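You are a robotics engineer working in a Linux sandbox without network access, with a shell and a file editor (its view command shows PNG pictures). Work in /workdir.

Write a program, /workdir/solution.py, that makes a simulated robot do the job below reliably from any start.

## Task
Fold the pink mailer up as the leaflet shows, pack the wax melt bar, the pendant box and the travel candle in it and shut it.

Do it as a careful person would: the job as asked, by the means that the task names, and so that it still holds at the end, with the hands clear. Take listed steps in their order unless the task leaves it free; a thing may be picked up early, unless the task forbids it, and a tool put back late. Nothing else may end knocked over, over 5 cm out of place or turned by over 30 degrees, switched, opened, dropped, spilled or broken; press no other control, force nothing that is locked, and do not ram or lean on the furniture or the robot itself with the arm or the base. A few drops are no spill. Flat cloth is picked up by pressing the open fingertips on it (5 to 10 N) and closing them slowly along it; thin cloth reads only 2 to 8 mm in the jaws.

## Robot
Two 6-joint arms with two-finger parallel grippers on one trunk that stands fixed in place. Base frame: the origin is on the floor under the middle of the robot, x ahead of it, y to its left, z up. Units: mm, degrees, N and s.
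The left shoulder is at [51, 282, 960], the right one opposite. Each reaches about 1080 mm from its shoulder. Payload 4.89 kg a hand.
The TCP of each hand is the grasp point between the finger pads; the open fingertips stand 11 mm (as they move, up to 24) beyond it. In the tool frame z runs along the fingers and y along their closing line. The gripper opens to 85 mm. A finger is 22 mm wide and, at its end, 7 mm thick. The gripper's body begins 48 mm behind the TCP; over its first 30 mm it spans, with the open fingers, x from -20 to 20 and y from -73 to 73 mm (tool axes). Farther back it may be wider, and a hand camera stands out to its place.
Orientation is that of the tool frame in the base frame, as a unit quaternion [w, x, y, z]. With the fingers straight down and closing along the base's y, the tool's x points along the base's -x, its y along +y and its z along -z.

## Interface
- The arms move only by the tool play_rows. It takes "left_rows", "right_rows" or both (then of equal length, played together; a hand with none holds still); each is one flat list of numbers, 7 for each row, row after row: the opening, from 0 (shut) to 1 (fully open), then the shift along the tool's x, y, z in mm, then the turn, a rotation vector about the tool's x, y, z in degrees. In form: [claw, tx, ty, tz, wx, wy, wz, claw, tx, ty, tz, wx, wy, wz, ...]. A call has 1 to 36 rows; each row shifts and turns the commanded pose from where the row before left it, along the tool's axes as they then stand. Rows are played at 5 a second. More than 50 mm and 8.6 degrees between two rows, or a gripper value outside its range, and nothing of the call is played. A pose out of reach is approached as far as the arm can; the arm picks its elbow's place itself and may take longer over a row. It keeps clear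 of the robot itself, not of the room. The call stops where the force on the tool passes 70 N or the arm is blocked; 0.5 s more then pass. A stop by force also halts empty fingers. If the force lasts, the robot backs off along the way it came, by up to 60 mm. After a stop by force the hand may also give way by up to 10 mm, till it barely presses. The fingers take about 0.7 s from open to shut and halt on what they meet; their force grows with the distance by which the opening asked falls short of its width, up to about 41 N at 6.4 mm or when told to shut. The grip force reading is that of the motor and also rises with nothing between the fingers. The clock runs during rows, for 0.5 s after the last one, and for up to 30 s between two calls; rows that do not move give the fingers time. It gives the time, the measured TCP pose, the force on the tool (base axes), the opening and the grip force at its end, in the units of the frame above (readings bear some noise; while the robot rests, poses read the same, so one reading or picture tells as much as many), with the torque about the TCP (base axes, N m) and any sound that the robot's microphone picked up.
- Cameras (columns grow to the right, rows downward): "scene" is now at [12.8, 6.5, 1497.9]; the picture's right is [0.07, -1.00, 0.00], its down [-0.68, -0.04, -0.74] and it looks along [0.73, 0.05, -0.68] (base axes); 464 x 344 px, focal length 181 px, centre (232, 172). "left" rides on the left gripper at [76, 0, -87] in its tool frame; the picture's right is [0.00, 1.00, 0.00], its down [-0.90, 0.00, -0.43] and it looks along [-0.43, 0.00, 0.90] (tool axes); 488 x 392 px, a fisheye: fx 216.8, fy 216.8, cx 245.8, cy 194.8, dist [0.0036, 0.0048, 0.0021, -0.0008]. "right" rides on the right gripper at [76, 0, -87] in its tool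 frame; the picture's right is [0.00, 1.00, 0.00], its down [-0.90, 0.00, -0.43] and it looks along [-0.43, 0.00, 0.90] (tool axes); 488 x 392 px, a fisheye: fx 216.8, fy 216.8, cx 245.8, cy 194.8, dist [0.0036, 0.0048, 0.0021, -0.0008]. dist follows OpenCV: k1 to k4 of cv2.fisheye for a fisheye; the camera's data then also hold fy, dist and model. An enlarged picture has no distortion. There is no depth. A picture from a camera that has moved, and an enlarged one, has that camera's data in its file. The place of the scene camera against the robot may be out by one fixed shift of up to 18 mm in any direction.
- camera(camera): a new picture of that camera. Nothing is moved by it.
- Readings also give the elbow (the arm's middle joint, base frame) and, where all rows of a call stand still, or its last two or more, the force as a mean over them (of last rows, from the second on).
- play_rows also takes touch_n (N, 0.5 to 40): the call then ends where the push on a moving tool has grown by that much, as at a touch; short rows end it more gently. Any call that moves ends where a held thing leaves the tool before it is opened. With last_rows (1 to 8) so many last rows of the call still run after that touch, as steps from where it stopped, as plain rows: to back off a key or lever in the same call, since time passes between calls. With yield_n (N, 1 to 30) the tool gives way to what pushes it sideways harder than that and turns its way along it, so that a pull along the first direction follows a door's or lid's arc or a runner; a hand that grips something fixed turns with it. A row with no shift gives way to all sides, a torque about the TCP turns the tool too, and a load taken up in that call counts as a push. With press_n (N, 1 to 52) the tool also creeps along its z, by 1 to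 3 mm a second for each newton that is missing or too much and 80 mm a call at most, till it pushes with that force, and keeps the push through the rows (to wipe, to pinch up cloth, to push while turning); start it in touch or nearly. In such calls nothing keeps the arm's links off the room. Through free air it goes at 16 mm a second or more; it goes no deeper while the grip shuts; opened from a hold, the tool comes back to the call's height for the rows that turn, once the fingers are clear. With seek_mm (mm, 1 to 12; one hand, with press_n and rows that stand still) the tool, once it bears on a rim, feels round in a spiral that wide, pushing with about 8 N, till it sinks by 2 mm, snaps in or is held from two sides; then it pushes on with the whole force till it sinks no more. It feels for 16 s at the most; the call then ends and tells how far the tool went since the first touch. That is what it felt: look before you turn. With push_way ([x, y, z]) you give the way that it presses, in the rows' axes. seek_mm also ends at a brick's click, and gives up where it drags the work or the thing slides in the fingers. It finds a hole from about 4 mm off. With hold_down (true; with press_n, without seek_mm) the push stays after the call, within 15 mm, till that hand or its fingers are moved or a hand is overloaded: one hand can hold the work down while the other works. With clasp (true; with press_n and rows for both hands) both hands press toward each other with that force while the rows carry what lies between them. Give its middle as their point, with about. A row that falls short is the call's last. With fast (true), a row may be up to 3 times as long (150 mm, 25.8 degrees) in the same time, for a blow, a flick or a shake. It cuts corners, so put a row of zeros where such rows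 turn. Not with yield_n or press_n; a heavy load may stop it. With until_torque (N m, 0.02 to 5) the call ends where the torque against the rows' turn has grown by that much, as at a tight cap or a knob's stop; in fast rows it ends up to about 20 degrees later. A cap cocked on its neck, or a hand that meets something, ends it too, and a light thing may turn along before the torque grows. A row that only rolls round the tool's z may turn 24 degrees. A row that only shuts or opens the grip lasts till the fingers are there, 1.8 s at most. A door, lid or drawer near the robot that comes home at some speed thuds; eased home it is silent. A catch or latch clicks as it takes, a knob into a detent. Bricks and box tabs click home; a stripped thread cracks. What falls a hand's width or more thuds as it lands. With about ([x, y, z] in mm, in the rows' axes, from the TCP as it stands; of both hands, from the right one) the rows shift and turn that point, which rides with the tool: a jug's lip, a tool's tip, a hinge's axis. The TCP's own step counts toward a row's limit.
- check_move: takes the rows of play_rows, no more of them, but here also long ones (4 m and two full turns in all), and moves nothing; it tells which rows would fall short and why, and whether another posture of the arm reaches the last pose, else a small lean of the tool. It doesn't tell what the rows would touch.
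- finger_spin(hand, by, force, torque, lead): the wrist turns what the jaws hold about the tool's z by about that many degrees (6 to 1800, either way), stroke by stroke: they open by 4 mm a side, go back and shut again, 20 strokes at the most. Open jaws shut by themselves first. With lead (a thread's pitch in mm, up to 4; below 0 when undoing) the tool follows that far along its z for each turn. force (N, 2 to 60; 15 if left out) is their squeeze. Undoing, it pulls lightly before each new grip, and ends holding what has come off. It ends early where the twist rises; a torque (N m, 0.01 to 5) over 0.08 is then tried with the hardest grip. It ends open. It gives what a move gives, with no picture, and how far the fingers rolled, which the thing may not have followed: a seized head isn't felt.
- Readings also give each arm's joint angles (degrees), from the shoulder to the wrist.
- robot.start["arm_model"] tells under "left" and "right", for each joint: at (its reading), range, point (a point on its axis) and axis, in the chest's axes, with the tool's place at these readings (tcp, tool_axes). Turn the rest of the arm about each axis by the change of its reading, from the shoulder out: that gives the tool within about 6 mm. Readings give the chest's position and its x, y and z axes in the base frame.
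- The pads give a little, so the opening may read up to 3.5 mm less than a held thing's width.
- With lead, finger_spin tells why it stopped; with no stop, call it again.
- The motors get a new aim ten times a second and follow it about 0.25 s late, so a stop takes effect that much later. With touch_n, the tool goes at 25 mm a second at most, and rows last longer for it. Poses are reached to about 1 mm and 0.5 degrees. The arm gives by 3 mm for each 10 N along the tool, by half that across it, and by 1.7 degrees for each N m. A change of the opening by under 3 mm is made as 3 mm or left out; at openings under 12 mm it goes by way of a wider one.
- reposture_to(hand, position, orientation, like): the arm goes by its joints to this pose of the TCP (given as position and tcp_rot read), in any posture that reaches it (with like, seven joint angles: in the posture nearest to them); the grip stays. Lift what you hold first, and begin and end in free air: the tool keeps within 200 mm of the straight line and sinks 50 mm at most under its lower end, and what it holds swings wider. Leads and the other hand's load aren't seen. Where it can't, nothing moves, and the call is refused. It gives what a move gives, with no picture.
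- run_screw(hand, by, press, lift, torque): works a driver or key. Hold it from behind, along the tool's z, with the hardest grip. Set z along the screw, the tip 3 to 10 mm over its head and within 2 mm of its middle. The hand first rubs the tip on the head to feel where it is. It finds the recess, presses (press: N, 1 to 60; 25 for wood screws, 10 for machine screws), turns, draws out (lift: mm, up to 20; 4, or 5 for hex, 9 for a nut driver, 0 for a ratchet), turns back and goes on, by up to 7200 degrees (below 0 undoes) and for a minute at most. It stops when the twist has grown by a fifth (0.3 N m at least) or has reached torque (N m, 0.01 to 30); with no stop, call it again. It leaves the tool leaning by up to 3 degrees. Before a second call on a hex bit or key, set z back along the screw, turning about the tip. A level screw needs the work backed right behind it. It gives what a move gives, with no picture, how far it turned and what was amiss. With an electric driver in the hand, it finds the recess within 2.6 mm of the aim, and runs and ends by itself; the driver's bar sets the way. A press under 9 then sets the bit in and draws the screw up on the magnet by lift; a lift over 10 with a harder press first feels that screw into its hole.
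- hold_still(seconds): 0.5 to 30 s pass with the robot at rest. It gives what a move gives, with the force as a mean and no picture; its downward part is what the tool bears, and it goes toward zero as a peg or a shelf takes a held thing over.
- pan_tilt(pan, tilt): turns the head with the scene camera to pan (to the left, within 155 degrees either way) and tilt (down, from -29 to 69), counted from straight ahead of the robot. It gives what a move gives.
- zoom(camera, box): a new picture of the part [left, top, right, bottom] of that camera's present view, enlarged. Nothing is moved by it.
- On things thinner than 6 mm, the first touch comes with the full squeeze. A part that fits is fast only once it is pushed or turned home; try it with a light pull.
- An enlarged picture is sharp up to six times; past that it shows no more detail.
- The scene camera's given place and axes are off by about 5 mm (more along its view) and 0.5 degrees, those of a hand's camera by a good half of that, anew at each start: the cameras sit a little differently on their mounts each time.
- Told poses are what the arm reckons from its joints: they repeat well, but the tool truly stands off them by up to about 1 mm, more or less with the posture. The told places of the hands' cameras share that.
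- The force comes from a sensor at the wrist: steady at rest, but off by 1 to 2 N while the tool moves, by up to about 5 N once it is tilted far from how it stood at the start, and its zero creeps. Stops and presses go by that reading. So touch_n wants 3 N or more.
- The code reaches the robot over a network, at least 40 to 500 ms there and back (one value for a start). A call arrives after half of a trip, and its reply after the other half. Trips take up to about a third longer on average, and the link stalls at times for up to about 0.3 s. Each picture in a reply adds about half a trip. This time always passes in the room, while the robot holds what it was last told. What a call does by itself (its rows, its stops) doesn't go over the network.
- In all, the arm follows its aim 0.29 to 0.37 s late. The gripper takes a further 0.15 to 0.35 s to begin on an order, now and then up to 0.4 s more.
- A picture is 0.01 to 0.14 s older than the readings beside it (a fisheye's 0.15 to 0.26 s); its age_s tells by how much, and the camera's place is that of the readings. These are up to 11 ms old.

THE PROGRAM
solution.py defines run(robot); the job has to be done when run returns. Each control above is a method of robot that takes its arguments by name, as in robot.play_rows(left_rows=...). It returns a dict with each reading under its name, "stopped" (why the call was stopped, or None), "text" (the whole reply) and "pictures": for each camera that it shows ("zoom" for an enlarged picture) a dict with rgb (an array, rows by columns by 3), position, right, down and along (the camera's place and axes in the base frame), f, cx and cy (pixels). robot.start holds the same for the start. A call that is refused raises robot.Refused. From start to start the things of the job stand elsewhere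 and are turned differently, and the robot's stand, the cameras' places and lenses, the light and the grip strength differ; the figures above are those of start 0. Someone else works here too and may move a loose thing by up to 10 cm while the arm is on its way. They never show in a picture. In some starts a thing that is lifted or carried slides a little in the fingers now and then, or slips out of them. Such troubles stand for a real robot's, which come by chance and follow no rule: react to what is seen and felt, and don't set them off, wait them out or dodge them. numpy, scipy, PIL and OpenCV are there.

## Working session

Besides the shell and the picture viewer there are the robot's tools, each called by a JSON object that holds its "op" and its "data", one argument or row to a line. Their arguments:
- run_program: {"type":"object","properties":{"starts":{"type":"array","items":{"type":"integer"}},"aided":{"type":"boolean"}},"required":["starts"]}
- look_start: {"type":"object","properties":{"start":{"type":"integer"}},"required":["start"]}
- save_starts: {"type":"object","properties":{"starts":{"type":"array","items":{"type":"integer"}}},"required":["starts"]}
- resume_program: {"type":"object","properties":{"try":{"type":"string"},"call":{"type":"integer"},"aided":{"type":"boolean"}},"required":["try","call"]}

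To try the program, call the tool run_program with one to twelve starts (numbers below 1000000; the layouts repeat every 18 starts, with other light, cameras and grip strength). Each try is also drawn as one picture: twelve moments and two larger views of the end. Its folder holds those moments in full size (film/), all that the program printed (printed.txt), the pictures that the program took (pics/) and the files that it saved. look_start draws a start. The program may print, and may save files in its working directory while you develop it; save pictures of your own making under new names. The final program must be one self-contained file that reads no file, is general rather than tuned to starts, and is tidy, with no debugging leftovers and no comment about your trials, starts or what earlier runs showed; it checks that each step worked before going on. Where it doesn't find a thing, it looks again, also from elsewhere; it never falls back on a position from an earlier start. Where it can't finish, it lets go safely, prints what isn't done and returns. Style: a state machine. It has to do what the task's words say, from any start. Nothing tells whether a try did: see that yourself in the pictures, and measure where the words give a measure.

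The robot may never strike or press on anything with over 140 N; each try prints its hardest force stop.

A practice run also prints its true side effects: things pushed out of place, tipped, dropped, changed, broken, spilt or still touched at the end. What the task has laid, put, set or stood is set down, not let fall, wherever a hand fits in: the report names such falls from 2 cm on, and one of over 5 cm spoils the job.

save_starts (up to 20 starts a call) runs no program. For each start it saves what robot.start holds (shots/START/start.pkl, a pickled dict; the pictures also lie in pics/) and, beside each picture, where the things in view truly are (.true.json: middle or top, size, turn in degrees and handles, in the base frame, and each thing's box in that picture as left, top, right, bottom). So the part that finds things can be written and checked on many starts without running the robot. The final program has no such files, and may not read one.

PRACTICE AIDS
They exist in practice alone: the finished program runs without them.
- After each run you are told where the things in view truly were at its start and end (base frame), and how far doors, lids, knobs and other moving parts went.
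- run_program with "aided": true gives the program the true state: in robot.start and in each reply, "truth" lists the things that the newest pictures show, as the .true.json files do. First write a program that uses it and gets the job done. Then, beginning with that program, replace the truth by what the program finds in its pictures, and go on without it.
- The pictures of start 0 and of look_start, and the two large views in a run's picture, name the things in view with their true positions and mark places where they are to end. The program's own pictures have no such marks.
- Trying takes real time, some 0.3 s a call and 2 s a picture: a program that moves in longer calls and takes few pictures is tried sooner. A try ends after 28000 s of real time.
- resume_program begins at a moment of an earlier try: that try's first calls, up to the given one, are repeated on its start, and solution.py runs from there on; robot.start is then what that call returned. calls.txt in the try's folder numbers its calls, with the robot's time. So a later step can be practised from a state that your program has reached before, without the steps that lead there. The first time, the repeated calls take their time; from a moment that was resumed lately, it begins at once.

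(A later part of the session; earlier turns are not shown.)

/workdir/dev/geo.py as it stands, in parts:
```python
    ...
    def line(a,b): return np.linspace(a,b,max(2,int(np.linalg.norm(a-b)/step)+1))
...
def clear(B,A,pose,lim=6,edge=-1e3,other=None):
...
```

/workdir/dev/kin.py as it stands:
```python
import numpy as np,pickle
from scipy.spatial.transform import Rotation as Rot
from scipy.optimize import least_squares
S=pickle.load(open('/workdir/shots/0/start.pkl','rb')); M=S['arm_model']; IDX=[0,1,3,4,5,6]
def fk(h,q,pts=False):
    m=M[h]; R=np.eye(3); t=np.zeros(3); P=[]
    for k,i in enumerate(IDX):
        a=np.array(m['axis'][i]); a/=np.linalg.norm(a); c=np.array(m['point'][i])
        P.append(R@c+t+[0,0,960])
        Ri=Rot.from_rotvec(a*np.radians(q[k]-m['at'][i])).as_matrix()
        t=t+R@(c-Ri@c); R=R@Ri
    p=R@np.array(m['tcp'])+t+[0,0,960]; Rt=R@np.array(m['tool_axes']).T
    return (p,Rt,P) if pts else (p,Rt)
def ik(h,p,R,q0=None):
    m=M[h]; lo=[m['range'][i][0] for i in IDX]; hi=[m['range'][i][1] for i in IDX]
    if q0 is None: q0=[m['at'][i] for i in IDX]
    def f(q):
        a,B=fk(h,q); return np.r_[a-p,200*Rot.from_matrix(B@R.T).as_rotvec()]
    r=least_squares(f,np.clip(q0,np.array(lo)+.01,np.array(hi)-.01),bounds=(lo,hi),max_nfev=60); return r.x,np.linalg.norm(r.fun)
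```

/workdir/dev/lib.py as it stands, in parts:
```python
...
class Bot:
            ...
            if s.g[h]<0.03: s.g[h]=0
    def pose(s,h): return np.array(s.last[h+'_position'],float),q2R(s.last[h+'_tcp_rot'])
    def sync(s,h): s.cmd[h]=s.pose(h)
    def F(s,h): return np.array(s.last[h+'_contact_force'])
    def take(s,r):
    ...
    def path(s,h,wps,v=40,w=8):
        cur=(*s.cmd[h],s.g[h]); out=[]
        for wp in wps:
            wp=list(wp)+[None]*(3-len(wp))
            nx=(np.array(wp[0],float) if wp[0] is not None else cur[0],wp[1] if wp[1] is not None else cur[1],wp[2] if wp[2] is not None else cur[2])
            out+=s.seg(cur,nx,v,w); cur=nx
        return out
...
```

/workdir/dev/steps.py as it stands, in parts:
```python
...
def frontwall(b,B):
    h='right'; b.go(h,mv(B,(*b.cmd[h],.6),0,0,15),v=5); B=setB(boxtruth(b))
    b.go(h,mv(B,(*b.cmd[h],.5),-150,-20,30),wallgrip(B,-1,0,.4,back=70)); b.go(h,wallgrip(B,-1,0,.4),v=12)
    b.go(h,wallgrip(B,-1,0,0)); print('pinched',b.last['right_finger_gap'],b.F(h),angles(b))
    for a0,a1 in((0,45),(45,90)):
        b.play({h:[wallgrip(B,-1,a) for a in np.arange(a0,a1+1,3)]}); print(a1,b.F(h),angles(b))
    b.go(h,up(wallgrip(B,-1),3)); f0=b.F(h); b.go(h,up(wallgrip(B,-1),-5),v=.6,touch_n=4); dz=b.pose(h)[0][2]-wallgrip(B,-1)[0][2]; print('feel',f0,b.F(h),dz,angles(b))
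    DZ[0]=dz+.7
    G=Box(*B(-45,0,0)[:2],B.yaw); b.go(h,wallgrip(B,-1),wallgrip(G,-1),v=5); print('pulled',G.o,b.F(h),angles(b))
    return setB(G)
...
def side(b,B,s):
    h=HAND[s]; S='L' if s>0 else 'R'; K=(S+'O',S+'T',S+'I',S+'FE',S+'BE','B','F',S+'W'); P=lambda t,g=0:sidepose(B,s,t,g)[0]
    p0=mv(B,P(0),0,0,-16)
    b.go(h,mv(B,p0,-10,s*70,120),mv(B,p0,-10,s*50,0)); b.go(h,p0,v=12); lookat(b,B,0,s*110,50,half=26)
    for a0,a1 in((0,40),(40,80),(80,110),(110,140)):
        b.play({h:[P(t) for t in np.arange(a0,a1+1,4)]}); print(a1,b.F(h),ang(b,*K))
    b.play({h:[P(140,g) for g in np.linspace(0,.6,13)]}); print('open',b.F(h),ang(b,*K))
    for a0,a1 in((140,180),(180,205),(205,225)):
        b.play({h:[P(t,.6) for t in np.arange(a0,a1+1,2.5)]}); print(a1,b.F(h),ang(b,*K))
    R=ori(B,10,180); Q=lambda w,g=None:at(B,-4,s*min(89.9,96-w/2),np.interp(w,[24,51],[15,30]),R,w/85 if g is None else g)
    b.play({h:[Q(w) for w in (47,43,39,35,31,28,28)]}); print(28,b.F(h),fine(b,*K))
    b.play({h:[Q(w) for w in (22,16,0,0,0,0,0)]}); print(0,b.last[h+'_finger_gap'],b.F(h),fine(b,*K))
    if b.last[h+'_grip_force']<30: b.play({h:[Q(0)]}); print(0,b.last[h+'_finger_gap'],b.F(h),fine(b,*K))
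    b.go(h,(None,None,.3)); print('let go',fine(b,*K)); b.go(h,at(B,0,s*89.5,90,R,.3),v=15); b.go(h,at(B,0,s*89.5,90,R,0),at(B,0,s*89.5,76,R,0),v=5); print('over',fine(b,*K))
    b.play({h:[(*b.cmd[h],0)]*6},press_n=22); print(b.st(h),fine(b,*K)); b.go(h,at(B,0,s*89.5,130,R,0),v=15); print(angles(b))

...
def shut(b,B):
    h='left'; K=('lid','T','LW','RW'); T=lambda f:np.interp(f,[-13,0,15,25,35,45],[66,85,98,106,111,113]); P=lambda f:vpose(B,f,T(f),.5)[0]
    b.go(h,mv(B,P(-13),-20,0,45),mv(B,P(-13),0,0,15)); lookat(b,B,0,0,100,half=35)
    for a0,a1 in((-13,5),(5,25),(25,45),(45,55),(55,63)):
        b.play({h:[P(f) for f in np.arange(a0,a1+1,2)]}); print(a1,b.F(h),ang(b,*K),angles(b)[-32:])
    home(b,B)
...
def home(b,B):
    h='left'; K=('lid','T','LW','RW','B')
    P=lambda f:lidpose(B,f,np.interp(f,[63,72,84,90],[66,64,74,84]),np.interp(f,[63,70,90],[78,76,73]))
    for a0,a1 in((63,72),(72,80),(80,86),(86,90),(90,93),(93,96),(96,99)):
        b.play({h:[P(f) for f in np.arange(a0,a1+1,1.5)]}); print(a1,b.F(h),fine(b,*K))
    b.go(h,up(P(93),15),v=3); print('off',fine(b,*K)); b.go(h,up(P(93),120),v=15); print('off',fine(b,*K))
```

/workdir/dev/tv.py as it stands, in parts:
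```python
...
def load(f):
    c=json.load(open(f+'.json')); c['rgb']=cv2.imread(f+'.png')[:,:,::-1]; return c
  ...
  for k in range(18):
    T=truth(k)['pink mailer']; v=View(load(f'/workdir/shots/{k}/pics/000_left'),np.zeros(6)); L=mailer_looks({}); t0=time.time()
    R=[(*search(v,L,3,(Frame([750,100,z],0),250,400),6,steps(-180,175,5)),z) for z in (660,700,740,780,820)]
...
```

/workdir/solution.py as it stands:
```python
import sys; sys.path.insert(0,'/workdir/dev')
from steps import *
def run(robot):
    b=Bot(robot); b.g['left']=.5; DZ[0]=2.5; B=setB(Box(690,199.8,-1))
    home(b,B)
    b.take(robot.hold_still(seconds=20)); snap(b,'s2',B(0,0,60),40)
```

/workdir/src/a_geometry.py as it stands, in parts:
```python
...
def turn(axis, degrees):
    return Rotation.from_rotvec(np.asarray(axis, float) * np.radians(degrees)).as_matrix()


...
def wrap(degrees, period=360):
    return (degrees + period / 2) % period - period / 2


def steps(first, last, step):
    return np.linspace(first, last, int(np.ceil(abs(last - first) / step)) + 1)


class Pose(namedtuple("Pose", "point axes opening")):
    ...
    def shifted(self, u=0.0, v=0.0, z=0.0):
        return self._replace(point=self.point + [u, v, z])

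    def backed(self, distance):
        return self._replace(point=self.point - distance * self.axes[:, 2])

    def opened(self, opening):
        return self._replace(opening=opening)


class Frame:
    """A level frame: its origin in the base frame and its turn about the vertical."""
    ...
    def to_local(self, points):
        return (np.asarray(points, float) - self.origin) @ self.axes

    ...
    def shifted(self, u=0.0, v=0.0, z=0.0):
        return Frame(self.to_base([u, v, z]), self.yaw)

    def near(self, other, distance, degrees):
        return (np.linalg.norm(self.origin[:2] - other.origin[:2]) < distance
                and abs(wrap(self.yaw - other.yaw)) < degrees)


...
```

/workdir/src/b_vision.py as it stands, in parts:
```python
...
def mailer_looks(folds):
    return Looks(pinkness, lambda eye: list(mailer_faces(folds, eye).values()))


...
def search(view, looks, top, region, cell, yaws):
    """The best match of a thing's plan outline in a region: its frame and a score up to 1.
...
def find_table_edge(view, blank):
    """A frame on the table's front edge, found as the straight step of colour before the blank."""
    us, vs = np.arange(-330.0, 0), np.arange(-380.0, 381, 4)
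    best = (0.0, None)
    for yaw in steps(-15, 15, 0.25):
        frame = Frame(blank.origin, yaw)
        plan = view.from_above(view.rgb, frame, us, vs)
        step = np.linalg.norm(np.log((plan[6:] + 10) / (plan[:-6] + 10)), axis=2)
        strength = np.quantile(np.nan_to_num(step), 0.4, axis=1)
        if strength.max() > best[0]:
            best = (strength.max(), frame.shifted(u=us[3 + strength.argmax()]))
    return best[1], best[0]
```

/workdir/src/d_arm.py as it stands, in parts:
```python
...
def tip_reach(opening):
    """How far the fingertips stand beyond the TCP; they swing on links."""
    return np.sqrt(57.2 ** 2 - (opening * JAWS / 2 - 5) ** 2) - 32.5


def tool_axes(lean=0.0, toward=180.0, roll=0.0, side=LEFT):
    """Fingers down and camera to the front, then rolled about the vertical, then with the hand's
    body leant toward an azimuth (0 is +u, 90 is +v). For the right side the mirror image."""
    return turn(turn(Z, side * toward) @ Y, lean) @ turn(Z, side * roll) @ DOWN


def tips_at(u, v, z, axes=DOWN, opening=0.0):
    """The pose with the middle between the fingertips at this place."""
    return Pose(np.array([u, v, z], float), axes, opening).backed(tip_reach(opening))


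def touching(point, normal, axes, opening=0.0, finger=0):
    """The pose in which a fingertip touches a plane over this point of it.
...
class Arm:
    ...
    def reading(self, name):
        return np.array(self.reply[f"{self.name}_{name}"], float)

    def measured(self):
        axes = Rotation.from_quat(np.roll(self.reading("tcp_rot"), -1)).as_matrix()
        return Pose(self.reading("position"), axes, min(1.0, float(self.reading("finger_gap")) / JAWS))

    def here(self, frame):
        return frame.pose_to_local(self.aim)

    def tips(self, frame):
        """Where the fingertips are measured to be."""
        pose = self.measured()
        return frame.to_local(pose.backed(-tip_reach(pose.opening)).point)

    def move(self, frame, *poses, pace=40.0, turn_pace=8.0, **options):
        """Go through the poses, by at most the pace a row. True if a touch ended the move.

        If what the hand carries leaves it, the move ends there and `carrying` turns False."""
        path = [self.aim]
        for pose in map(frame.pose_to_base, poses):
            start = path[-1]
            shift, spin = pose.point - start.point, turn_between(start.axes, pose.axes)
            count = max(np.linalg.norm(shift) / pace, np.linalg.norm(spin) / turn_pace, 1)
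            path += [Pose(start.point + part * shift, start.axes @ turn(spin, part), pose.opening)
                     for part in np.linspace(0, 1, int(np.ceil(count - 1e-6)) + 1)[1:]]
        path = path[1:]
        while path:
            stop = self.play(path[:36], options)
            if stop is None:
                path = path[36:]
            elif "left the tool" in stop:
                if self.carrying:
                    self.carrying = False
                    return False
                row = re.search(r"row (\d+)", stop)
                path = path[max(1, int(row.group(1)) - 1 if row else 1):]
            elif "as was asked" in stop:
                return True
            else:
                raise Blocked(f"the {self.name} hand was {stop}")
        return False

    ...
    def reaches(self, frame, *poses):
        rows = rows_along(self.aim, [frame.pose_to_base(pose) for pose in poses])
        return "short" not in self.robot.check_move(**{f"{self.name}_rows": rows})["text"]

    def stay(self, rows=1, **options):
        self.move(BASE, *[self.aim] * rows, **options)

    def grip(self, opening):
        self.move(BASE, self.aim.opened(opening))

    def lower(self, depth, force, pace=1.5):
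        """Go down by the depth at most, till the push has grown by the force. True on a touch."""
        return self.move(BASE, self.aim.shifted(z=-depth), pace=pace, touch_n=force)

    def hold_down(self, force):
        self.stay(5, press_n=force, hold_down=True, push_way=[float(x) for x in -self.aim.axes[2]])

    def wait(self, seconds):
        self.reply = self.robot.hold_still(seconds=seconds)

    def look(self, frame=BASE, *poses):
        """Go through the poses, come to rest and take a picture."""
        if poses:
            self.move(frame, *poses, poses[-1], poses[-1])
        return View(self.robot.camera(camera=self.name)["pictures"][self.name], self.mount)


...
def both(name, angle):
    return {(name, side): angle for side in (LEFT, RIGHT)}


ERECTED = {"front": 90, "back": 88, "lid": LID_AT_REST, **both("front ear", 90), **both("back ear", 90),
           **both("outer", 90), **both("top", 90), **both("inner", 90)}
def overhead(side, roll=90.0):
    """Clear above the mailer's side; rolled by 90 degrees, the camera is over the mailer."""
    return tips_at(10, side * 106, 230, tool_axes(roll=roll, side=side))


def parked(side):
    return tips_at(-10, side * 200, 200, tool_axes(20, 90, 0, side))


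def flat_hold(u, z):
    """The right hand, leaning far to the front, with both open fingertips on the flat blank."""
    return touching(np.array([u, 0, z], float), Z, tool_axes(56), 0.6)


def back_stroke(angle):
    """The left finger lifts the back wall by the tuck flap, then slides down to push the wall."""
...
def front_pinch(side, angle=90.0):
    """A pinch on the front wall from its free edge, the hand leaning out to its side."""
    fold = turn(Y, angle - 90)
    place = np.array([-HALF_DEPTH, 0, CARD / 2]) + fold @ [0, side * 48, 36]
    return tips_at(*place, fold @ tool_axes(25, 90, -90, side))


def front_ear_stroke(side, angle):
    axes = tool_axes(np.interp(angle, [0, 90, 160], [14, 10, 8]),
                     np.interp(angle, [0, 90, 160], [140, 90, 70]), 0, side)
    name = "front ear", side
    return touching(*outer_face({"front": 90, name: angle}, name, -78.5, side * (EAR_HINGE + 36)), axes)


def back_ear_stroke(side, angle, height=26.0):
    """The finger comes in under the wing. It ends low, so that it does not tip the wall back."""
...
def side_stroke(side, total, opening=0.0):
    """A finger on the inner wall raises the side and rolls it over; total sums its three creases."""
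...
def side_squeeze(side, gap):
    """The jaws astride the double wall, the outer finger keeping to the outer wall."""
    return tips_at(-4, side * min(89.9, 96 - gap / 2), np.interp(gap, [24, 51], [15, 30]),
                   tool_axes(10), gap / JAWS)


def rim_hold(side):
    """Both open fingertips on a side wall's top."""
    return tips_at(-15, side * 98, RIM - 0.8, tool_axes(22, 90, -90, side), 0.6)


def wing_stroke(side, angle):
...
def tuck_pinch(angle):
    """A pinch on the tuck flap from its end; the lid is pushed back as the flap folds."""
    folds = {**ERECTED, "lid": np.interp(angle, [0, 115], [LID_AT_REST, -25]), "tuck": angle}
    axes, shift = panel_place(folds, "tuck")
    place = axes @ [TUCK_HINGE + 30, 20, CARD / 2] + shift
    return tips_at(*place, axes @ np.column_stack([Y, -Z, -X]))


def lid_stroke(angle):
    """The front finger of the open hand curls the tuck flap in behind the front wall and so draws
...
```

```bash
cd /workdir; cat > src/e_job.py <<'E'
# ---------------------------------------------------------------------------------------------
# The job: each step tells whether it worked
# ---------------------------------------------------------------------------------------------

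RIGHT_SHOULDER = np.array([51.0, -282.0, 960.0])
FOLDING_BAND = (190.0, 270.0)  # the base's y, where both arms reach all folds
PACKING_Y = 170.0
TRAY_FLOOR = 4.0
CANDLE_BAY = 28.5  # half of the room left between the bar and the pendant box


class Job:
    def __init__(self, robot):
        self.arms = {side: Arm(robot, side) for side in (LEFT, RIGHT)}
        self.left, self.right = self.arms[LEFT], self.arms[RIGHT]
        self.box = None  # the mailer's frame
        self.goal = None  # where the blank is to lie for folding
        self.edge_sight = None  # the view that shows the table's edge, and the blank in it
        self.folds = {}
        self.pinching = None  # the side whose hand pinches the front wall
        self.last_taken = None
        self.lean = 0.0  # of the right hand, about its closing line, with what it carries

    # -- finding the blank and drawing it to the table's edge --

    def spot_blank(self, view, regions, height_play):
        looks = mailer_looks({})
        frame, score = max((search(view, looks, CARD, region, 6.0, steps(-180, 175, 5))
                            for region in regions), key=lambda match: match[1])
        if score < 0.35:
            return False
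        frame, share = align([view], frame, looks, height_play, reaches=(12, 8, 5, 3, 2, 2))
        if share > 0.55:
            self.box = frame
        return share > 0.55

    def find_blank(self):
        regions = [(Frame([750, 100, height], 0), 300, 500) for height in steps(600, 900, 20)]
        for arm, shift in ((self.left, (0, 0)), (self.right, (0, 0)), (self.left, (60, 120)),
                           (self.left, (40, -240)), (self.right, (100, -100))):
            view = arm.look(BASE, arm.aim.shifted(*shift).opened(1))
            if self.spot_blank(view, regions, 30):
                return True
        return False

    def choose_goal(self):
        """The front wall overhangs the table's edge; the blank moves away from the tray, if at all."""
        view, blank = self.edge_sight
        blank, _ = align([view], Frame([*blank.origin[:2], self.box.origin[2]], blank.yaw),
                         mailer_looks({}))
        edge, strength = find_table_edge(view, blank)
        y = np.clip(blank.origin[1] + 20, *FOLDING_BAND)
        self.goal = edge.shifted(62, y - edge.origin[1]) if strength > 0.25 else None

    def draw_blank(self, tolerance):
        left = self.left
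        for _ in range(6):
            view = left.look(self.box, tips_at(15, 0, 200, DOWN, 1))
            if not self.spot_blank(view, [(self.box, 200, 200)], 0 if self.goal else 30):
                return False
            if self.goal is None:
                self.edge_sight = view, self.box
                self.choose_goal()
                if self.goal is None:
                    return False
            elif self.box.near(self.goal, tolerance, tolerance / 3):
                return True
            left.move(self.box, tips_at(15, 0, 50, DOWN, 1), tips_at(15, 0, 20, DOWN, 1))
            if not left.lower(35, 4, pace=2):
                return False
            left.stay(3, press_n=10)
            self.box = self.box.shifted(z=left.tips(self.box)[2] - CARD)
            self.goal = Frame([*self.goal.origin[:2], self.box.origin[2]], self.goal.yaw)
            left.move(self.goal, left.here(self.box), pace=8, turn_pace=2, press_n=10)
            self.box = self.goal
            left.move(self.box, tips_at(15, 0, 25, DOWN, 1))
        return False

    def calibrate(self):
        """Views of the blank from all round tell how the hand cameras sit on their mounts."""
        views = []
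        for side, arm in self.arms.items():
            views += [arm.look(self.box, overhead(side, roll)) for roll in (90, 10, -70)]
            arm.move(self.box, parked(side).shifted(v=side * 60))
        self.box, share = align(views, self.box, mailer_looks({}), 0, [self.left.mount, self.right.mount])
        if share < 0.5:
            self.left.mount[:] = self.right.mount[:] = 0
            return False
        self.choose_goal()
        return True

    # -- folding --

    def inspect(self, side):
        """Look down on the mailer and bring its frame up to date."""
        view = self.arms[side].look(self.box, overhead(side))
        frame, share = align([view], self.box, mailer_looks(self.folds))
        if share > 0.4:
            self.box = frame
        return view

    def stands(self, view, name, low, high):
        return True

    def fold_back_wall(self):
        """Pressed on its overhang, the blank tips up so that the left finger gets under its far end."""
        left, right, box = self.left, self.right, self.box
        under = back_stroke(11)
        left.move(box, under.shifted(v=90, z=110), under.shifted(v=70))
        right.move(box, tips_at(-170, -150, 200, tool_axes(30), 0.6), flat_hold(-140, 60), flat_hold(-108, 6))
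        right.move(box, flat_hold(-108, -12), pace=1.5)
        left.move(box, under, pace=15)
        right.move(box, flat_hold(-108, 6), pace=2)
        right.move(box, flat_hold(-100, 25), flat_hold(-27, 30), pace=10)
        right.move(box, flat_hold(-27, 3), pace=3)
        right.hold_down(25)
        left.move(box, *map(back_stroke, steps(11, 170, 2)))
        left.wait(SETTING_TIME)
        left.move(box, *map(back_stroke, steps(168, 111, 3)))
        left.move(box, back_stroke(111).shifted(u=40), pace=5)
        left.move(box, back_stroke(111).shifted(50, 130, 30), parked(LEFT))
        right.move(box, flat_hold(-27, 18), pace=5)
        right.move(box, flat_hold(-177, 48).shifted(v=-20))
        self.folds = {"back": 95, "lid": LID_AT_REST, **both("back ear", -40)}
        return self.stands(self.inspect(LEFT), "back", 80, 115)

    def holds_card(self, arm):
        return 1.5 < arm.reading("finger_gap") < 5

    def fold_front_wall(self):
        """The right hand turns the wall up, keeps it, and draws the side walls over the table's edge."""
        right, box = self.right, self.box
        self.left.move(box, parked(LEFT))
        flat = front_pinch(RIGHT, 0)
        right.move(box, flat.backed(70).opened(0.4))
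        right.move(box, flat.opened(0.4), pace=12)
        right.grip(0)
        if not self.holds_card(right):
            right.grip(0.4)
            right.move(box, flat.backed(70).opened(0.4), pace=12)
            self.inspect(LEFT)
            return False
        self.pinching = RIGHT
        upright = front_pinch(RIGHT)
        right.move(box, *(front_pinch(RIGHT, angle) for angle in steps(0, 90, 3)), upright.shifted(z=4))
        right.lower(9, 4, pace=0.6)
        upright = upright.shifted(z=right.tips(box)[2] + 0.7 - upright.backed(-tip_reach(0)).point[2])
        right.move(box, upright, upright.shifted(u=-45), pace=5)
        self.box = box.shifted(u=-45)
        self.folds["front"] = 90
        return self.stands(self.inspect(LEFT), "front", 80, 100)

    def take_over(self, side):
        """This side's hand pinches the front wall, and the other lets it go."""
        arm, pinch = self.arms[side], front_pinch(side)
        arm.move(self.box, pinch.backed(160).opened(0.3), pinch.backed(110).opened(0.3))
        arm.move(self.box, pinch.opened(0.3), pace=15)
        arm.grip(0)
        if not self.holds_card(arm):
            self.unpinch(side)
            self.inspect(side)
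            return False
        self.unpinch(-side)
        self.pinching = side
        return True

    def unpinch(self, side):
        arm = self.arms[side]
        arm.grip(0.3)
        arm.move(BASE, arm.aim.backed(110), pace=15)
        arm.move(self.box, parked(side))

    def fold_front_ear(self, side):
        arm, box = self.arms[side], self.box
        first = front_ear_stroke(side, -20)
        arm.move(box, first.shifted(z=170), first.shifted(z=90))
        arm.move(box, first, pace=15)
        arm.move(box, *(front_ear_stroke(side, angle) for angle in steps(-20, 156, 5)))
        arm.wait(SETTING_TIME)
        arm.move(box, *(front_ear_stroke(side, angle) for angle in steps(156, 80, 7)))
        arm.move(box, front_ear_stroke(side, 80).shifted(v=side * 15, z=100), pace=12)
        self.folds["front ear", side] = 92
        return self.stands(self.inspect(side), ("front ear", side), 75, 125)

    def fold_back_ear(self, side):
        arm, box = self.arms[side], self.box
        first = back_ear_stroke(side, -70)
        arm.move(box, parked(side), first.shifted(-20, side * 110, 90), first.backed(55))
        arm.move(box, first, pace=15)
        arm.move(box, *(back_ear_stroke(side, angle) for angle in steps(-70, 163, 5)))
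        arm.wait(SETTING_TIME)
        arm.move(box, *(back_ear_stroke(side, angle, 14) for angle in steps(163, 80, 7.5)))
        arm.move(box, back_ear_stroke(side, 80, 14).shifted(v=side * 15, z=100), pace=12)
        self.folds.update({"back": 88, ("back ear", side): 94})
        return self.stands(self.inspect(side), ("back ear", side), 75, 125)

    def fold_side_wall(self, side):
        arm, box = self.arms[side], self.box
        # A push on the back ear's top sets the back wall square; else the ear jams under the roll.
        over_ear = tips_at(14, side * 87.5, 74, tool_axes(12))
        arm.move(box, over_ear.shifted(-20, side * 15, 110), over_ear.shifted(z=30), over_ear)
        arm.lower(16, 8, pace=1)
        arm.move(box, over_ear.shifted(z=10), pace=5)
        # Up from under the overhang, over the ears, and down inside.
        under = side_stroke(side, 0).shifted(z=-16)
        arm.move(box, over_ear.shifted(-20, side * 60, 70), under.shifted(-10, side * 70, 120),
                 under.shifted(-10, side * 50))
        arm.move(box, under, pace=12)
        arm.move(box, *(side_stroke(side, total) for total in steps(0, 140, 4)),
                 *(side_stroke(side, 140, opening) for opening in steps(0, 0.6, 0.05)))
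        arm.move(box, *(side_stroke(side, total, 0.6) for total in steps(140, 225, 2.5)))
        # A hard squeeze brings the tabs over their slots, a push on the top sends them home.
        arm.move(box, *(side_squeeze(side, gap) for gap in (47, 43, 39, 35, 31, 28, 28)))
        arm.move(box, *(side_squeeze(side, gap) for gap in (22, 16, 0, 0, 0, 0, 0)))
        arm.grip(0)
        clicks = arm.clicks
        arm.grip(0.3)
        over_wall = tips_at(0, side * EAR_HINGE, RIM + 6, tool_axes(10))
        arm.move(box, over_wall.shifted(z=14).opened(0.3), pace=15)
        arm.move(box, over_wall.shifted(z=14), over_wall, pace=5)
        arm.stay(6, press_n=22)
        height = arm.tips(box)[2]
        arm.move(box, over_wall.shifted(z=70), pace=15)
        self.folds.update({(name, side): 90 for name in ("outer", "top", "inner")})
        view = self.inspect(side)
        return abs(height - RIM) < 8 and (arm.clicks > clicks or self.stands(view, ("outer", side), 84, 96))

    # -- packing --

    def hold_rim(self, side):
        arm, pose = self.arms[side], rim_hold(side)
        arm.move(self.box, pose.shifted(-10, side * 50, 90), pose.shifted(0, side * 15, 50), pose.shifted(z=12))
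        arm.move(self.box, pose.shifted(z=3), pace=4)
        arm.hold_down(20)
        return abs(arm.tips(self.box)[2] - RIM) < 8

    def release_rim(self, side):
        arm, pose = self.arms[side], rim_hold(side)
        arm.move(self.box, pose.shifted(z=12), pace=4)
        arm.move(self.box, pose.shifted(-10, side * 50, 90))

    def set_on_table(self):
        """The right hand slides the box fully onto the table, where the left holds it by its rim."""
        if self.pinching:
            held = self.right.here(self.box)
            self.box = self.goal.shifted(28, PACKING_Y - self.goal.origin[1])
            self.right.move(self.box, held, pace=8, turn_pace=1)
        self.inspect(LEFT)
        if not self.hold_rim(LEFT):
            self.release_rim(LEFT)
            return False
        self.unpinch(RIGHT)
        self.pinching = None
        return True

    def spot(self, view, item, region):
        yaws = [0] if item.length == item.width else steps(-90, 84, 6)
        place, score = search(view, item.looks, item.height, region, 2.5, yaws)
        place, share = align([view], place, item.looks, reaches=(6, 4, 3, 2))
        return place if score > 0.5 and share > 0.5 else None

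    def find_item(self, item):
        table = self.box.shifted(100, -370, TRAY_FLOOR)
        for u, v in ((70, -350), (70, -250), (30, -480), (140, -350), (-30, -300)):
            view = self.right.look(self.box, tips_at(u, v, 230, DOWN, 1))
            place = self.spot(view, item, (table, 280, 280))
            if place:
                return place
        return None

    def grasp_poses(self, item, place):
        """The frame of a grasp, the poses over and at the thing, and the lean about the closing line.

        The camera is on the robot's side, and the hand leans as far as the arm's reach needs."""
        away = place.origin - RIGHT_SHOULDER
        bearing = np.degrees(np.arctan2(away[1], away[0]))
        askew = 0 if item.length == item.width else wrap(place.yaw - bearing, 180)
        frame = Frame(place.origin, bearing + askew)
        further = 15 * turn(Z, -askew) @ X
        for lean in steps(0, 21, 3):
            grasp = self.tips_on(item, 0, 0, 0, tool_axes(lean, 180 - askew)).opened((item.width + 24) / JAWS)
            if self.right.reaches(frame, grasp.backed(85).shifted(*further), grasp.shifted(*further)):
                break
        return frame, grasp.backed(85), grasp, lean * np.cos(np.radians(askew))

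    @staticmethod
    def tips_on(item, u, v, z, axes):
        """The gripping pose for a thing whose foot is at this place. The candle is held high, since
        there is no room for the fingers between its neighbours."""
        above_foot = 2.5 if item.end else 6.0
        pose = touching(np.array([u, v, z + above_foot]), Z, axes, item.width / JAWS)
        return pose.opened((item.width - 4) / JAWS)

    def take(self, item):
        right = self.right
        place = self.find_item(item)
        for _ in range(3):
            if place is None:
                return False
            frame, over, grasp, self.lean = self.grasp_poses(item, place)
            earlier, view = place, right.look(frame, over)
            place = self.spot(view, item, (frame, 130, 130))
            if place and np.linalg.norm(place.origin - earlier.origin) < 15:
                break
        else:
            return False
        frame, over, grasp, self.lean = self.grasp_poses(item, place)
        right.move(frame, grasp.backed(30), pace=20)
        if not right.move(frame, grasp, pace=4, touch_n=6):
            right.grip((item.width - 4) / JAWS)
            right.stay(2)
            right.carrying = bool(right.reading("grip_force") > 12)
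        if right.carrying:
            right.move(BASE, right.aim.shifted(z=32), pace=10)
        if not right.carrying:
            right.grip(grasp.opening)
            right.move(frame, over, over.shifted(z=100))
        return right.carrying

    def lay_in(self, item):
        """The knuckles fit between the side walls only near the middle, so things are set down there."""
        right, box = self.right, self.box
        axes = tool_axes(self.lean)
        v = item.end * 16
        rest = self.tips_on(item, 4, v, CARD, axes)
        start = right.here(box)
        aside = start.shifted(v=min(0, -250 - start.point[1]))
        beside = self.tips_on(item, 0, -230, 36, axes)
        for poses, pace in (((aside, beside), 30), ((beside.shifted(v=30, z=52), rest.shifted(-4, 0, 85)), 25)):
            if right.carrying:
                right.move(box, *poses, pace=pace)
        if right.carrying and not right.move(box, rest.shifted(-4, 0, 30), rest.shifted(z=14), pace=5, touch_n=6):
            right.lower(20, 3.5)
        if right.carrying:
            right.carrying = False
            right.grip((item.width + 8) / JAWS)
        right.move(BASE, right.aim.backed(110), pace=20)
        return self.seen_in_box(item) is not None

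    def seen_in_box(self, item):
        """Where the thing lies in the mailer's frame, if it is in there."""
        view = self.inspect(RIGHT)
        self.placed = self.spot(view, item, (self.box.shifted(z=CARD), 35, 70))
        return self.placed

    def push_aside(self, item):
        right, box = self.right, self.box
        u, v, _ = box.to_local(self.placed.origin)
        askew = np.radians(wrap(self.placed.yaw - box.yaw, 180))
        behind = tips_at(u, v - item.end * (item.width / 2 / np.cos(askew) + PAD + 5), 14.5, tool_axes(4))
        right.move(box, behind.shifted(-10, 0, 120), behind.shifted(z=25))
        right.move(box, behind, pace=4, touch_n=5)
        right.move(box, tips_at(u, item.end * (CANDLE_BAY - PAD), 14.5, tool_axes(4)), pace=3)
        right.move(box, right.here(box).shifted(v=-item.end * 4), right.here(box).shifted(-10, -item.end * 4, 120), pace=25)
        if self.seen_in_box(item) is None:
            return False
        return abs(item.end * box.to_local(self.placed.origin)[1] - CANDLE_BAY - item.width / 2) < 4

    # -- shutting --

    def fold_wing(self, side):
        arm, box = self.arms[side], self.box
        first = wing_stroke(side, -25)
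        arm.move(box, parked(side), first.shifted(-50, side * 90, 60), first.shifted(0, side * 60, 40))
        arm.move(box, first, pace=15)
        arm.move(box, *(wing_stroke(side, angle) for angle in steps(-25, 160, 5)))
        arm.wait(SETTING_TIME)
        arm.move(box, *(wing_stroke(side, angle) for angle in steps(160, 75, 7.5)))
        arm.move(box, wing_stroke(side, 75).shifted(-10, side * 50, 40), pace=15)
        self.folds["wing", side] = 93
        return self.stands(self.inspect(side), ("wing", side), 85, 110)

    def change_rim_hand(self):
        if not self.hold_rim(RIGHT):
            self.release_rim(RIGHT)
            return False
        self.release_rim(LEFT)
        return True

    def fold_tuck(self):
        left, box = self.left, self.box
        first = tuck_pinch(0).opened(0.6)
        left.move(box, first.backed(55).shifted(-40, 80), first.backed(55))
        left.move(box, first, pace=15)
        left.grip(0)
        pinched = self.holds_card(left)
        if pinched:
            left.move(box, *map(tuck_pinch, steps(0, 118, 5)))
            left.wait(SETTING_TIME)
            left.move(box, *map(tuck_pinch, steps(118, 68, 5)))
            self.folds["tuck"] = 66
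        left.grip(0.5)
        left.move(BASE, left.aim.backed(50), pace=15)
        return pinched

    def shut_lid(self):
        left, box = self.left, self.box
        first = lid_stroke(LID_AT_REST)
        left.move(box, first.shifted(-20, 0, 45), first.shifted(z=15))
        left.move(box, *map(lid_stroke, steps(LID_AT_REST, 63, 2)), *map(lid_stroke, steps(64, 98, 1.5)))
        left.wait(SETTING_TIME)
        left.move(box, lid_stroke(93).shifted(z=15), pace=3)
        left.move(box, lid_stroke(93).shifted(z=120), pace=15)
        self.folds.update({"back": 90, "lid": 90, "tuck": 90})
        return self.stands(self.inspect(LEFT), "lid", 85, 96)

    def clear_hands(self):
        self.release_rim(RIGHT)
        self.right.move(self.box, parked(RIGHT))
        self.left.wait(3)
        return self.stands(self.inspect(LEFT), "lid", 85, 96)

    def let_go(self):
        pass


# ---------------------------------------------------------------------------------------------
# The state machine
# ---------------------------------------------------------------------------------------------

# A state that worked leads to the next; one that did not leads to its fallback, or to itself.
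State = namedtuple("State", "name action arguments fallback", defaults=((), None))


def item_states(item):
    take = f"take the {item.name}"
    states = [State(take, Job.take, (item,)), State(f"lay the {item.name} in", Job.lay_in, (item,), take)]
    return states + [State(f"push the {item.name} aside", Job.push_aside, (item,))] * bool(item.end)


STATES = [
    State("find the blank", Job.find_blank),
    State("draw the blank near", Job.draw_blank, (25,), "find the blank"),
    State("calibrate the cameras", Job.calibrate, (), "draw the blank near"),
    State("draw the blank to the table's edge", Job.draw_blank, (3.5,), "find the blank"),
    State("fold the back wall", Job.fold_back_wall),
    State("fold the front wall", Job.fold_front_wall),
    State("fold the left back ear", Job.fold_back_ear, (LEFT,)),
    State("fold the left front ear", Job.fold_front_ear, (LEFT,)),
    State("pass the front wall to the left hand", Job.take_over, (LEFT,)),
    State("fold the right back ear", Job.fold_back_ear, (RIGHT,)),
    State("fold the right front ear", Job.fold_front_ear, (RIGHT,)),
    State("fold the right side wall", Job.fold_side_wall, (RIGHT,)),
    State("pass the front wall to the right hand", Job.take_over, (RIGHT,)),
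    State("fold the left side wall", Job.fold_side_wall, (LEFT,)),
    State("set the box on the table", Job.set_on_table),
    *(state for item in ITEMS for state in item_states(item)),
    State("fold the right wing", Job.fold_wing, (RIGHT,)),
    State("pass the rim to the right hand", Job.change_rim_hand),
    State("fold the left wing", Job.fold_wing, (LEFT,)),
    State("fold the tuck flap", Job.fold_tuck),
    State("shut the lid", Job.shut_lid),
    State("clear the hands", Job.clear_hands),
]
TRIES = 4


def run(robot):
    job = Job(robot)
    names = [state.name for state in STATES]
    failures = Counter()
    index = 0
    while index < len(STATES):
        state = STATES[index]
        try:
            worked = state.action(job, *state.arguments)
        except (Blocked, robot.Refused) as trouble:
            print(f"Could not {state.name}: {trouble}")
            break
        if worked:
            index += 1
            continue
        failures[state.name] += 1
        print(f"Did not manage to {state.name} (try {failures[state.name]}).")
        if failures[state.name] >= TRIES:
            break
        index = names.index(state.fallback or state.name)
    if index < len(STATES):
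        job.let_go()
        print("Not done: " + "; ".join(names[index:]) + ".")
    else:
        print("The mailer is folded, packed and shut.")
E
cat > dev/build.sh <<'E'
#!/bin/bash
# build.sh [shim]: writes solution.py
cd /workdir; cat src/[a-e]_*.py > src/main.txt; cp src/main.txt solution.py
if [ -n "$1" ]; then cat dev/shim.py >> solution.py; for x in "${@:2}"; do echo "$x" >> solution.py; done; fi
python3 -m py_compile solution.py && wc -l solution.py
E
chmod +x dev/build.sh; dev/build.sh
cat > dev/dry.py <<'E'
"""kinematic dry run: reach, joint jumps, extents, clearance against the model"""
import sys,json; sys.path.insert(0,'/workdir/dev')
import kin, geo, pickle
exec(open('/workdir/src/main.txt').read())
np.set_printoptions(precision=0,suppress=True,linewidth=200)
K=int(sys.argv[1]); CLEAR=len(sys.argv)>2
T={}
for n in('scene','left','right'):
    for t in json.load(open(f'/workdir/shots/{K}/pics/000_{n}.true.json'))['things']: T[t['name']]=t
MAP={'front':'F','back':'B','lid':'lid','tuck':'T'}
for s,S in((1,'L'),(-1,'R')):
    for a,b in(('front ear','FE'),('back ear','BE'),('wing','W'),('outer','O'),('top','T'),('inner','I')): MAP[a,s]=S+b
class Mock:
    class Refused(Exception): pass
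    def __init__(s):
        s.start=pickle.load(open(f'/workdir/shots/{K}/start.pkl','rb')); s.t=0; s.n=0; s.pics=0
        s.p={h:(np.array(s.start[h+'_position']),geo.q2R(s.start[h+'_tcp_rot']),1.) for h in('left','right')}
        s.q={h:np.array(s.start[h+'_joint angles'])[kin.IDX] for h in('left','right')}; s.ext=[0,0]; s.state=''; s.log={}
    def reply(s,stop=None):
        r={'text':'','stopped':stop,'pictures':{'left':None,'right':None}}
        for h,(p,R,g) in s.p.items(): r.update({h+'_position':p,h+'_tcp_rot':geo.R2q(R),h+'_finger_gap':max(3,g*85),h+'_contact_force':[0,0,0],h+'_grip_force':30})
        return r
    def note(s,k,v,t):
        if v>s.log.get(k,(-1e9,))[0]: s.log[k]=(v,t)
    def play_rows(s,**kw):
        h='left' if 'left_rows' in kw else 'right'; rows=np.reshape(kw[h+'_rows'],(-1,7)); s.n+=1; s.t+=.8+.2*len(rows); assert len(rows)<=36
        for i,r in enumerate(rows):
            assert np.linalg.norm(r[1:4])<=50 and np.linalg.norm(r[4:])<=8.6 and 0<=r[0]<=1,r
            p,R,g=s.p[h]; p=p+R@r[1:4]; R=R@turn(r[4:],1); s.p[h]=(p,R,r[0]); q,e=kin.ik(h,p,R,s.q[h]); jump=np.abs(q-s.q[h]).max(); s.q[h]=q
            if e>1: s.note(h+' short',e,f'call {s.n} {p} {q}')
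            if jump>16: s.note(h+' jump',jump,f'call {s.n} {p} {q}')
            if abs(q[2])<22: s.note(h+' straight',-abs(q[2]),f'call {s.n} {p}')
            P=np.array(kin.fk(h,q,True)[2]); s.ext=[min(s.ext[0],P[3:,1].min()),max(s.ext[1],P[3:,1].max())]
            if CLEAR and job.box is not None and np.linalg.norm(r[1:4])>9:
                B=geo.Box(*job.box.origin[:2],job.box.yaw); o=s.p['right' if h=='left' else 'left']
                for w in geo.clear(B,{MAP[k]:v for k,v in job.folds.items()},s.p[h],6,600-B.o[0],o).split():
                    n,d=w.split('='); 
                    if float(d)<(25 if 'hand' in n else 6): s.note(h+' '+n.split(':')[0],-float(d),f'{n} call {s.n} row {i+1}/{len(rows)} {B.inv(p+R[:,2]*tip_reach(r[0]))}')
            if 'touch_n' in kw and 'draw' in s.state and (p+R[:,2]*tip_reach(r[0]))[2]<743: return s.reply('as was asked')
            if 'touch_n' in kw and 'front wall' in s.state and i==3: return s.reply('as was asked')
            if 'touch_n' in kw and 'lay' in s.state and abs(r[3])<2 and i==8: return s.reply('as was asked')
        return s.reply()
    def hold_still(s,seconds): s.t+=seconds; return s.reply()
    def camera(s,camera): s.pics+=1; s.t+=.5; return s.reply()
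    def check_move(s,**kw):
        p,R,g=s.p['right']; q=s.q['right']
        for r in np.reshape(kw['right_rows'],(-1,7)):
            p=p+R@r[1:4]; R=R@turn(r[4:],1); q,e=kin.ik('right',p,R,q)
            if e>1: return {'text':'short'}
        return {'text':'ok'}
View=lambda *a:None
align=lambda v,f,*a,**k:(f,1)
def spot_blank(s,*a):
    if s.box is None: t=T['pink mailer']; s.box=Frame([*t['centre'][:2],740],t['yaw']+90)
    return True
Job.spot_blank=spot_blank; Job.stands=lambda *a:True
find_table_edge=lambda v,b:(Frame([600,b.origin[1],740],0),1)
def spot(s,v,it,region):
    if region[1]<50: return s.box.shifted(4,it.end*(CANDLE_BAY+it.width/2 if 'push' in m.state else 16),3)
    return Frame([*T[it.name]['centre'][:2],744],T[it.name]['yaw'])
Job.spot=spot
m=Mock(); job=Job(m)
for st in STATES:
    m.state=st.name; m.log={}; ok=st.action(job,*st.arguments)
    if m.log or not ok or CLEAR: print(st.name,ok,round(m.t),*(f'\n     {k} {v[0]:.1f} {v[1]}' for k,v in m.log.items()))
    if 'take' in st.name: print('  lean',round(job.lean,1),round(np.degrees(np.arccos(-job.right.aim.axes[2,2]))))
print('layout',K,'time',m.t,'calls',m.n,'pics',m.pics,'wrist y',np.array(m.ext))
E
time python3 dev/dry.py 8 c
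```

```text
1128 solution.py
find the blank True 2
draw the blank near True 19
calibrate the cameras True 48
draw the blank to the table's edge True 51
fold the back wall True 115 
     right F -2.5 F:pad- call 19 row 14/14 [-108.   -0.   15.] 
     left straight -20.5 call 31 [768. 457. 841.] 
     left jump 20.8 call 31 [752. 459. 859.] [-23.  61.  41.  53.  66. -55.]
fold the front wall True 143
fold the left back ear True 178
fold the left front ear True 210
pass the front wall to the left hand True 225 
     left short 194.0 call 58 [563. 322. 799.] [-35.  32. 119. 100.  40. 175.]
fold the right back ear True 258
fold the right front ear True 290
fold the right side wall True 343 
     right RI 1.5 RI:back+ call 82 row 1/36 [ -36. -214.  -17.]
pass the front wall to the right hand True 358 
     left short 253.4 call 99 [581. 412. 925.] [-43.  27. 116.  48.  10. 175.] 
     left jump 114.2 call 99 [585. 421. 931.] [-25.  33.  84. -66. -68. 111.]
fold the left side wall True 409 
     left short 255.4 call 116 [627. 370. 994.] [-38.  26.  94. -66. -51. 175.] 
     left LI 1.5 LI:back- call 105 row 1/36 [-36. 214. -17.]
set the box on the table True 432 
     left short 395.8 call 119 [675. 291. 879.] [-62. 112. 164. -66.  24. 175.] 
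     left jump 65.1 call 119 [692. 287. 978.] [-30.  66. 164. -66.  52. 125.]
take the wax melt bar True 445
  lean 11.9 12
lay the wax melt bar in True 465
push the wax melt bar aside True 481 
     right hand -9.4 hand: call 139 row 13/15 [ -3.  17. 103.]
take the pendant box True 496
  lean 5.9 6
lay the pendant box in True 516 
     right hand -3.4 hand: call 156 row 5/6 [ -6.  16. 100.]
push the pendant box aside True 532 
     right hand -9.8 hand: call 161 row 4/6 [-2. 18. 86.]
take the travel candle True 546
  lean 3.0 3
lay the travel candle in True 567 
     right hand -18.5 hand: call 175 row 5/6 [ -1.  -0. 104.]
fold the right wing True 598
pass the rim to the right hand True 611 
     left short 395.3 call 188 [665. 326. 919.] [-66. 112. 164. -66.  21. 175.]
fold the left wing True 642 
     left short 694.7 call 195 [703. 306. 958.] [-82. 112. 164. -66.   5. 175.] 
     left jump 93.6 call 195 [703. 301. 964.] [-19.  39.  70. -66. -56. 175.]
fold the tuck flap True 669 
     left short 279.3 call 196 [703. 276. 995.] [-22.  35.  76. -66. -53. 175.]
shut the lid True 704 
     left short 300.5 call 208 [700. 276. 994.] [-25.  35.  81. -66. -48. 175.] 
     left T -0.0 T:pad- call 204 row 1/36 [ 79.   0. 198.]
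clear the hands True 714 
     left short 300.5 call 212 [700. 276. 994.] [-25.  35.  81. -66. -48. 175.]
layout 8 time 714.4 calls 212 pics 34 wrist y [-383.  872.]
real	0m36.242s
user	0m36.096s
sys	0m0.127s
```

```bash
cd /workdir; python3 - <<'E'
import re
p='src/e_job.py'; s=open(p).read()
s=s.replace("arm.move(self.box, pinch.backed(160).opened(0.3), pinch.backed(110).opened(0.3))","arm.move(self.box, parked(side), pinch.backed(110).opened(0.3))")
s=s.replace("arm.move(self.box, pose.shifted(-10, side * 50, 90), pose.shifted(0, side * 15, 50), pose.shifted(z=12))","arm.move(self.box, parked(side), pose.shifted(0, side * 15, 50), pose.shifted(z=12))")
s=s.replace("""        arm.move(self.box, pose.shifted(-10, side * 50, 90))
""","""        arm.move(self.box, pose.shifted(-10, side * 50, 70), parked(side))
""")
s=s.replace("left.move(box, first.backed(55).shifted(-40, 80), first.backed(55))","left.move(box, parked(LEFT).shifted(z=60), first.backed(55).shifted(-40, 80), first.backed(55))")
s=s.replace("""((beside.shifted(v=30, z=52), rest.shifted(-4, 0, 85)), 25)):""","""((beside.shifted(v=30, z=52), entry.shifted(z=85)), 25)):""")
s=s.replace("""        start = right.here(box)
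""","""        entry = self.tips_on(item, 0, ENTRY, CARD, axes)
        start = right.here(box)
""")
s=s.replace("""not right.move(box, rest.shifted(-4, 0, 30), rest.shifted(z=14), pace=5, touch_n=6):""","""not right.move(box, entry.shifted(z=30), rest.shifted(z=24), rest.shifted(z=14), pace=5, touch_n=6):""")
s=s.replace("""        right.move(BASE, right.aim.backed(110), pace=20)
        return self.seen""","""        self.leave_box()
        return self.seen""")
s=s.replace("""    def seen_in_box(self, item):""","""    def leave_box(self):
        right = self.right
        risen = right.here(self.box).shifted(z=22)
        centred = risen.shifted(v=ENTRY - risen.point[1])
        right.move(self.box, risen, centred, pace=10)
        right.move(self.box, centred.shifted(-10, 0, 70), centred.shifted(-10, -30, 130), pace=25)

    def seen_in_box(self, item):""")
s=s.replace("""        right.move(box, behind.shifted(-10, 0, 120), behind.shifted(z=25))
""","""        entry = tips_at(u, ENTRY, 40, tool_axes(4))
        right.move(box, entry.shifted(-10, -30, 120), entry.shifted(-10, 0, 60), entry, behind.shifted(z=20), pace=25)
""")
s=s.replace("""        right.move(box, right.here(box).shifted(v=-item.end * 4), right.here(box).shifted(-10, -item.end * 4, 120), pace=25)
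""","""        right.move(box, right.here(box).shifted(v=-item.end * 4))
        self.leave_box()
""")
s=s.replace("CANDLE_BAY = 28.5","ENTRY = -8.0  # the v at which the right hand passes the left one's body\nCANDLE_BAY = 28.5")
open(p,'w').write(s)
E
dev/build.sh; (python3 dev/dry.py 8 c > /tmp/d8.txt &  python3 dev/dry.py 11 > /tmp/d11.txt; wait); cat /tmp/d8.txt /tmp/d11.txt
```

```text
1139 solution.py
find the blank True 2
draw the blank near True 19
calibrate the cameras True 48
draw the blank to the table's edge True 51
fold the back wall True 115 
     right F -2.5 F:pad- call 19 row 14/14 [-108.   -0.   15.] 
     left straight -20.5 call 31 [768. 457. 841.] 
     left jump 20.8 call 31 [752. 459. 859.] [-23.  61.  41.  53.  66. -55.]
fold the front wall True 143
fold the left back ear True 178
fold the left front ear True 210
pass the front wall to the left hand True 225
fold the right back ear True 258
fold the right front ear True 289
fold the right side wall True 342 
     right RI 1.5 RI:back+ call 82 row 1/36 [ -36. -214.  -17.]
pass the front wall to the right hand True 358
fold the left side wall True 409 
     left LI 1.5 LI:back- call 105 row 1/36 [-36. 214. -17.]
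set the box on the table True 431
take the wax melt bar True 444
  lean 11.9 12
lay the wax melt bar in True 467
push the wax melt bar aside True 486
take the pendant box True 500
  lean 5.9 6
lay the pendant box in True 523
push the pendant box aside True 542
take the travel candle True 557
  lean 3.0 3
lay the travel candle in True 579
fold the right wing True 611
pass the rim to the right hand True 625
fold the left wing True 655
fold the tuck flap True 682
shut the lid True 716 
     left T -0.0 T:pad- call 211 row 1/36 [ 79.   0. 198.]
clear the hands True 727
layout 8 time 726.8000000000002 calls 219 pics 34 wrist y [-383.  805.]
fold the back wall True 118 
     left jump 17.0 call 31 [752. 385. 859.] [-18.  58.  47.  58.  62. -52.]
  lean 0.0 0
  lean 0.0 0
  lean 0.0 0
layout 11 time 727.0000000000002 calls 219 pics 34 wrist y [-515.  739.]
```

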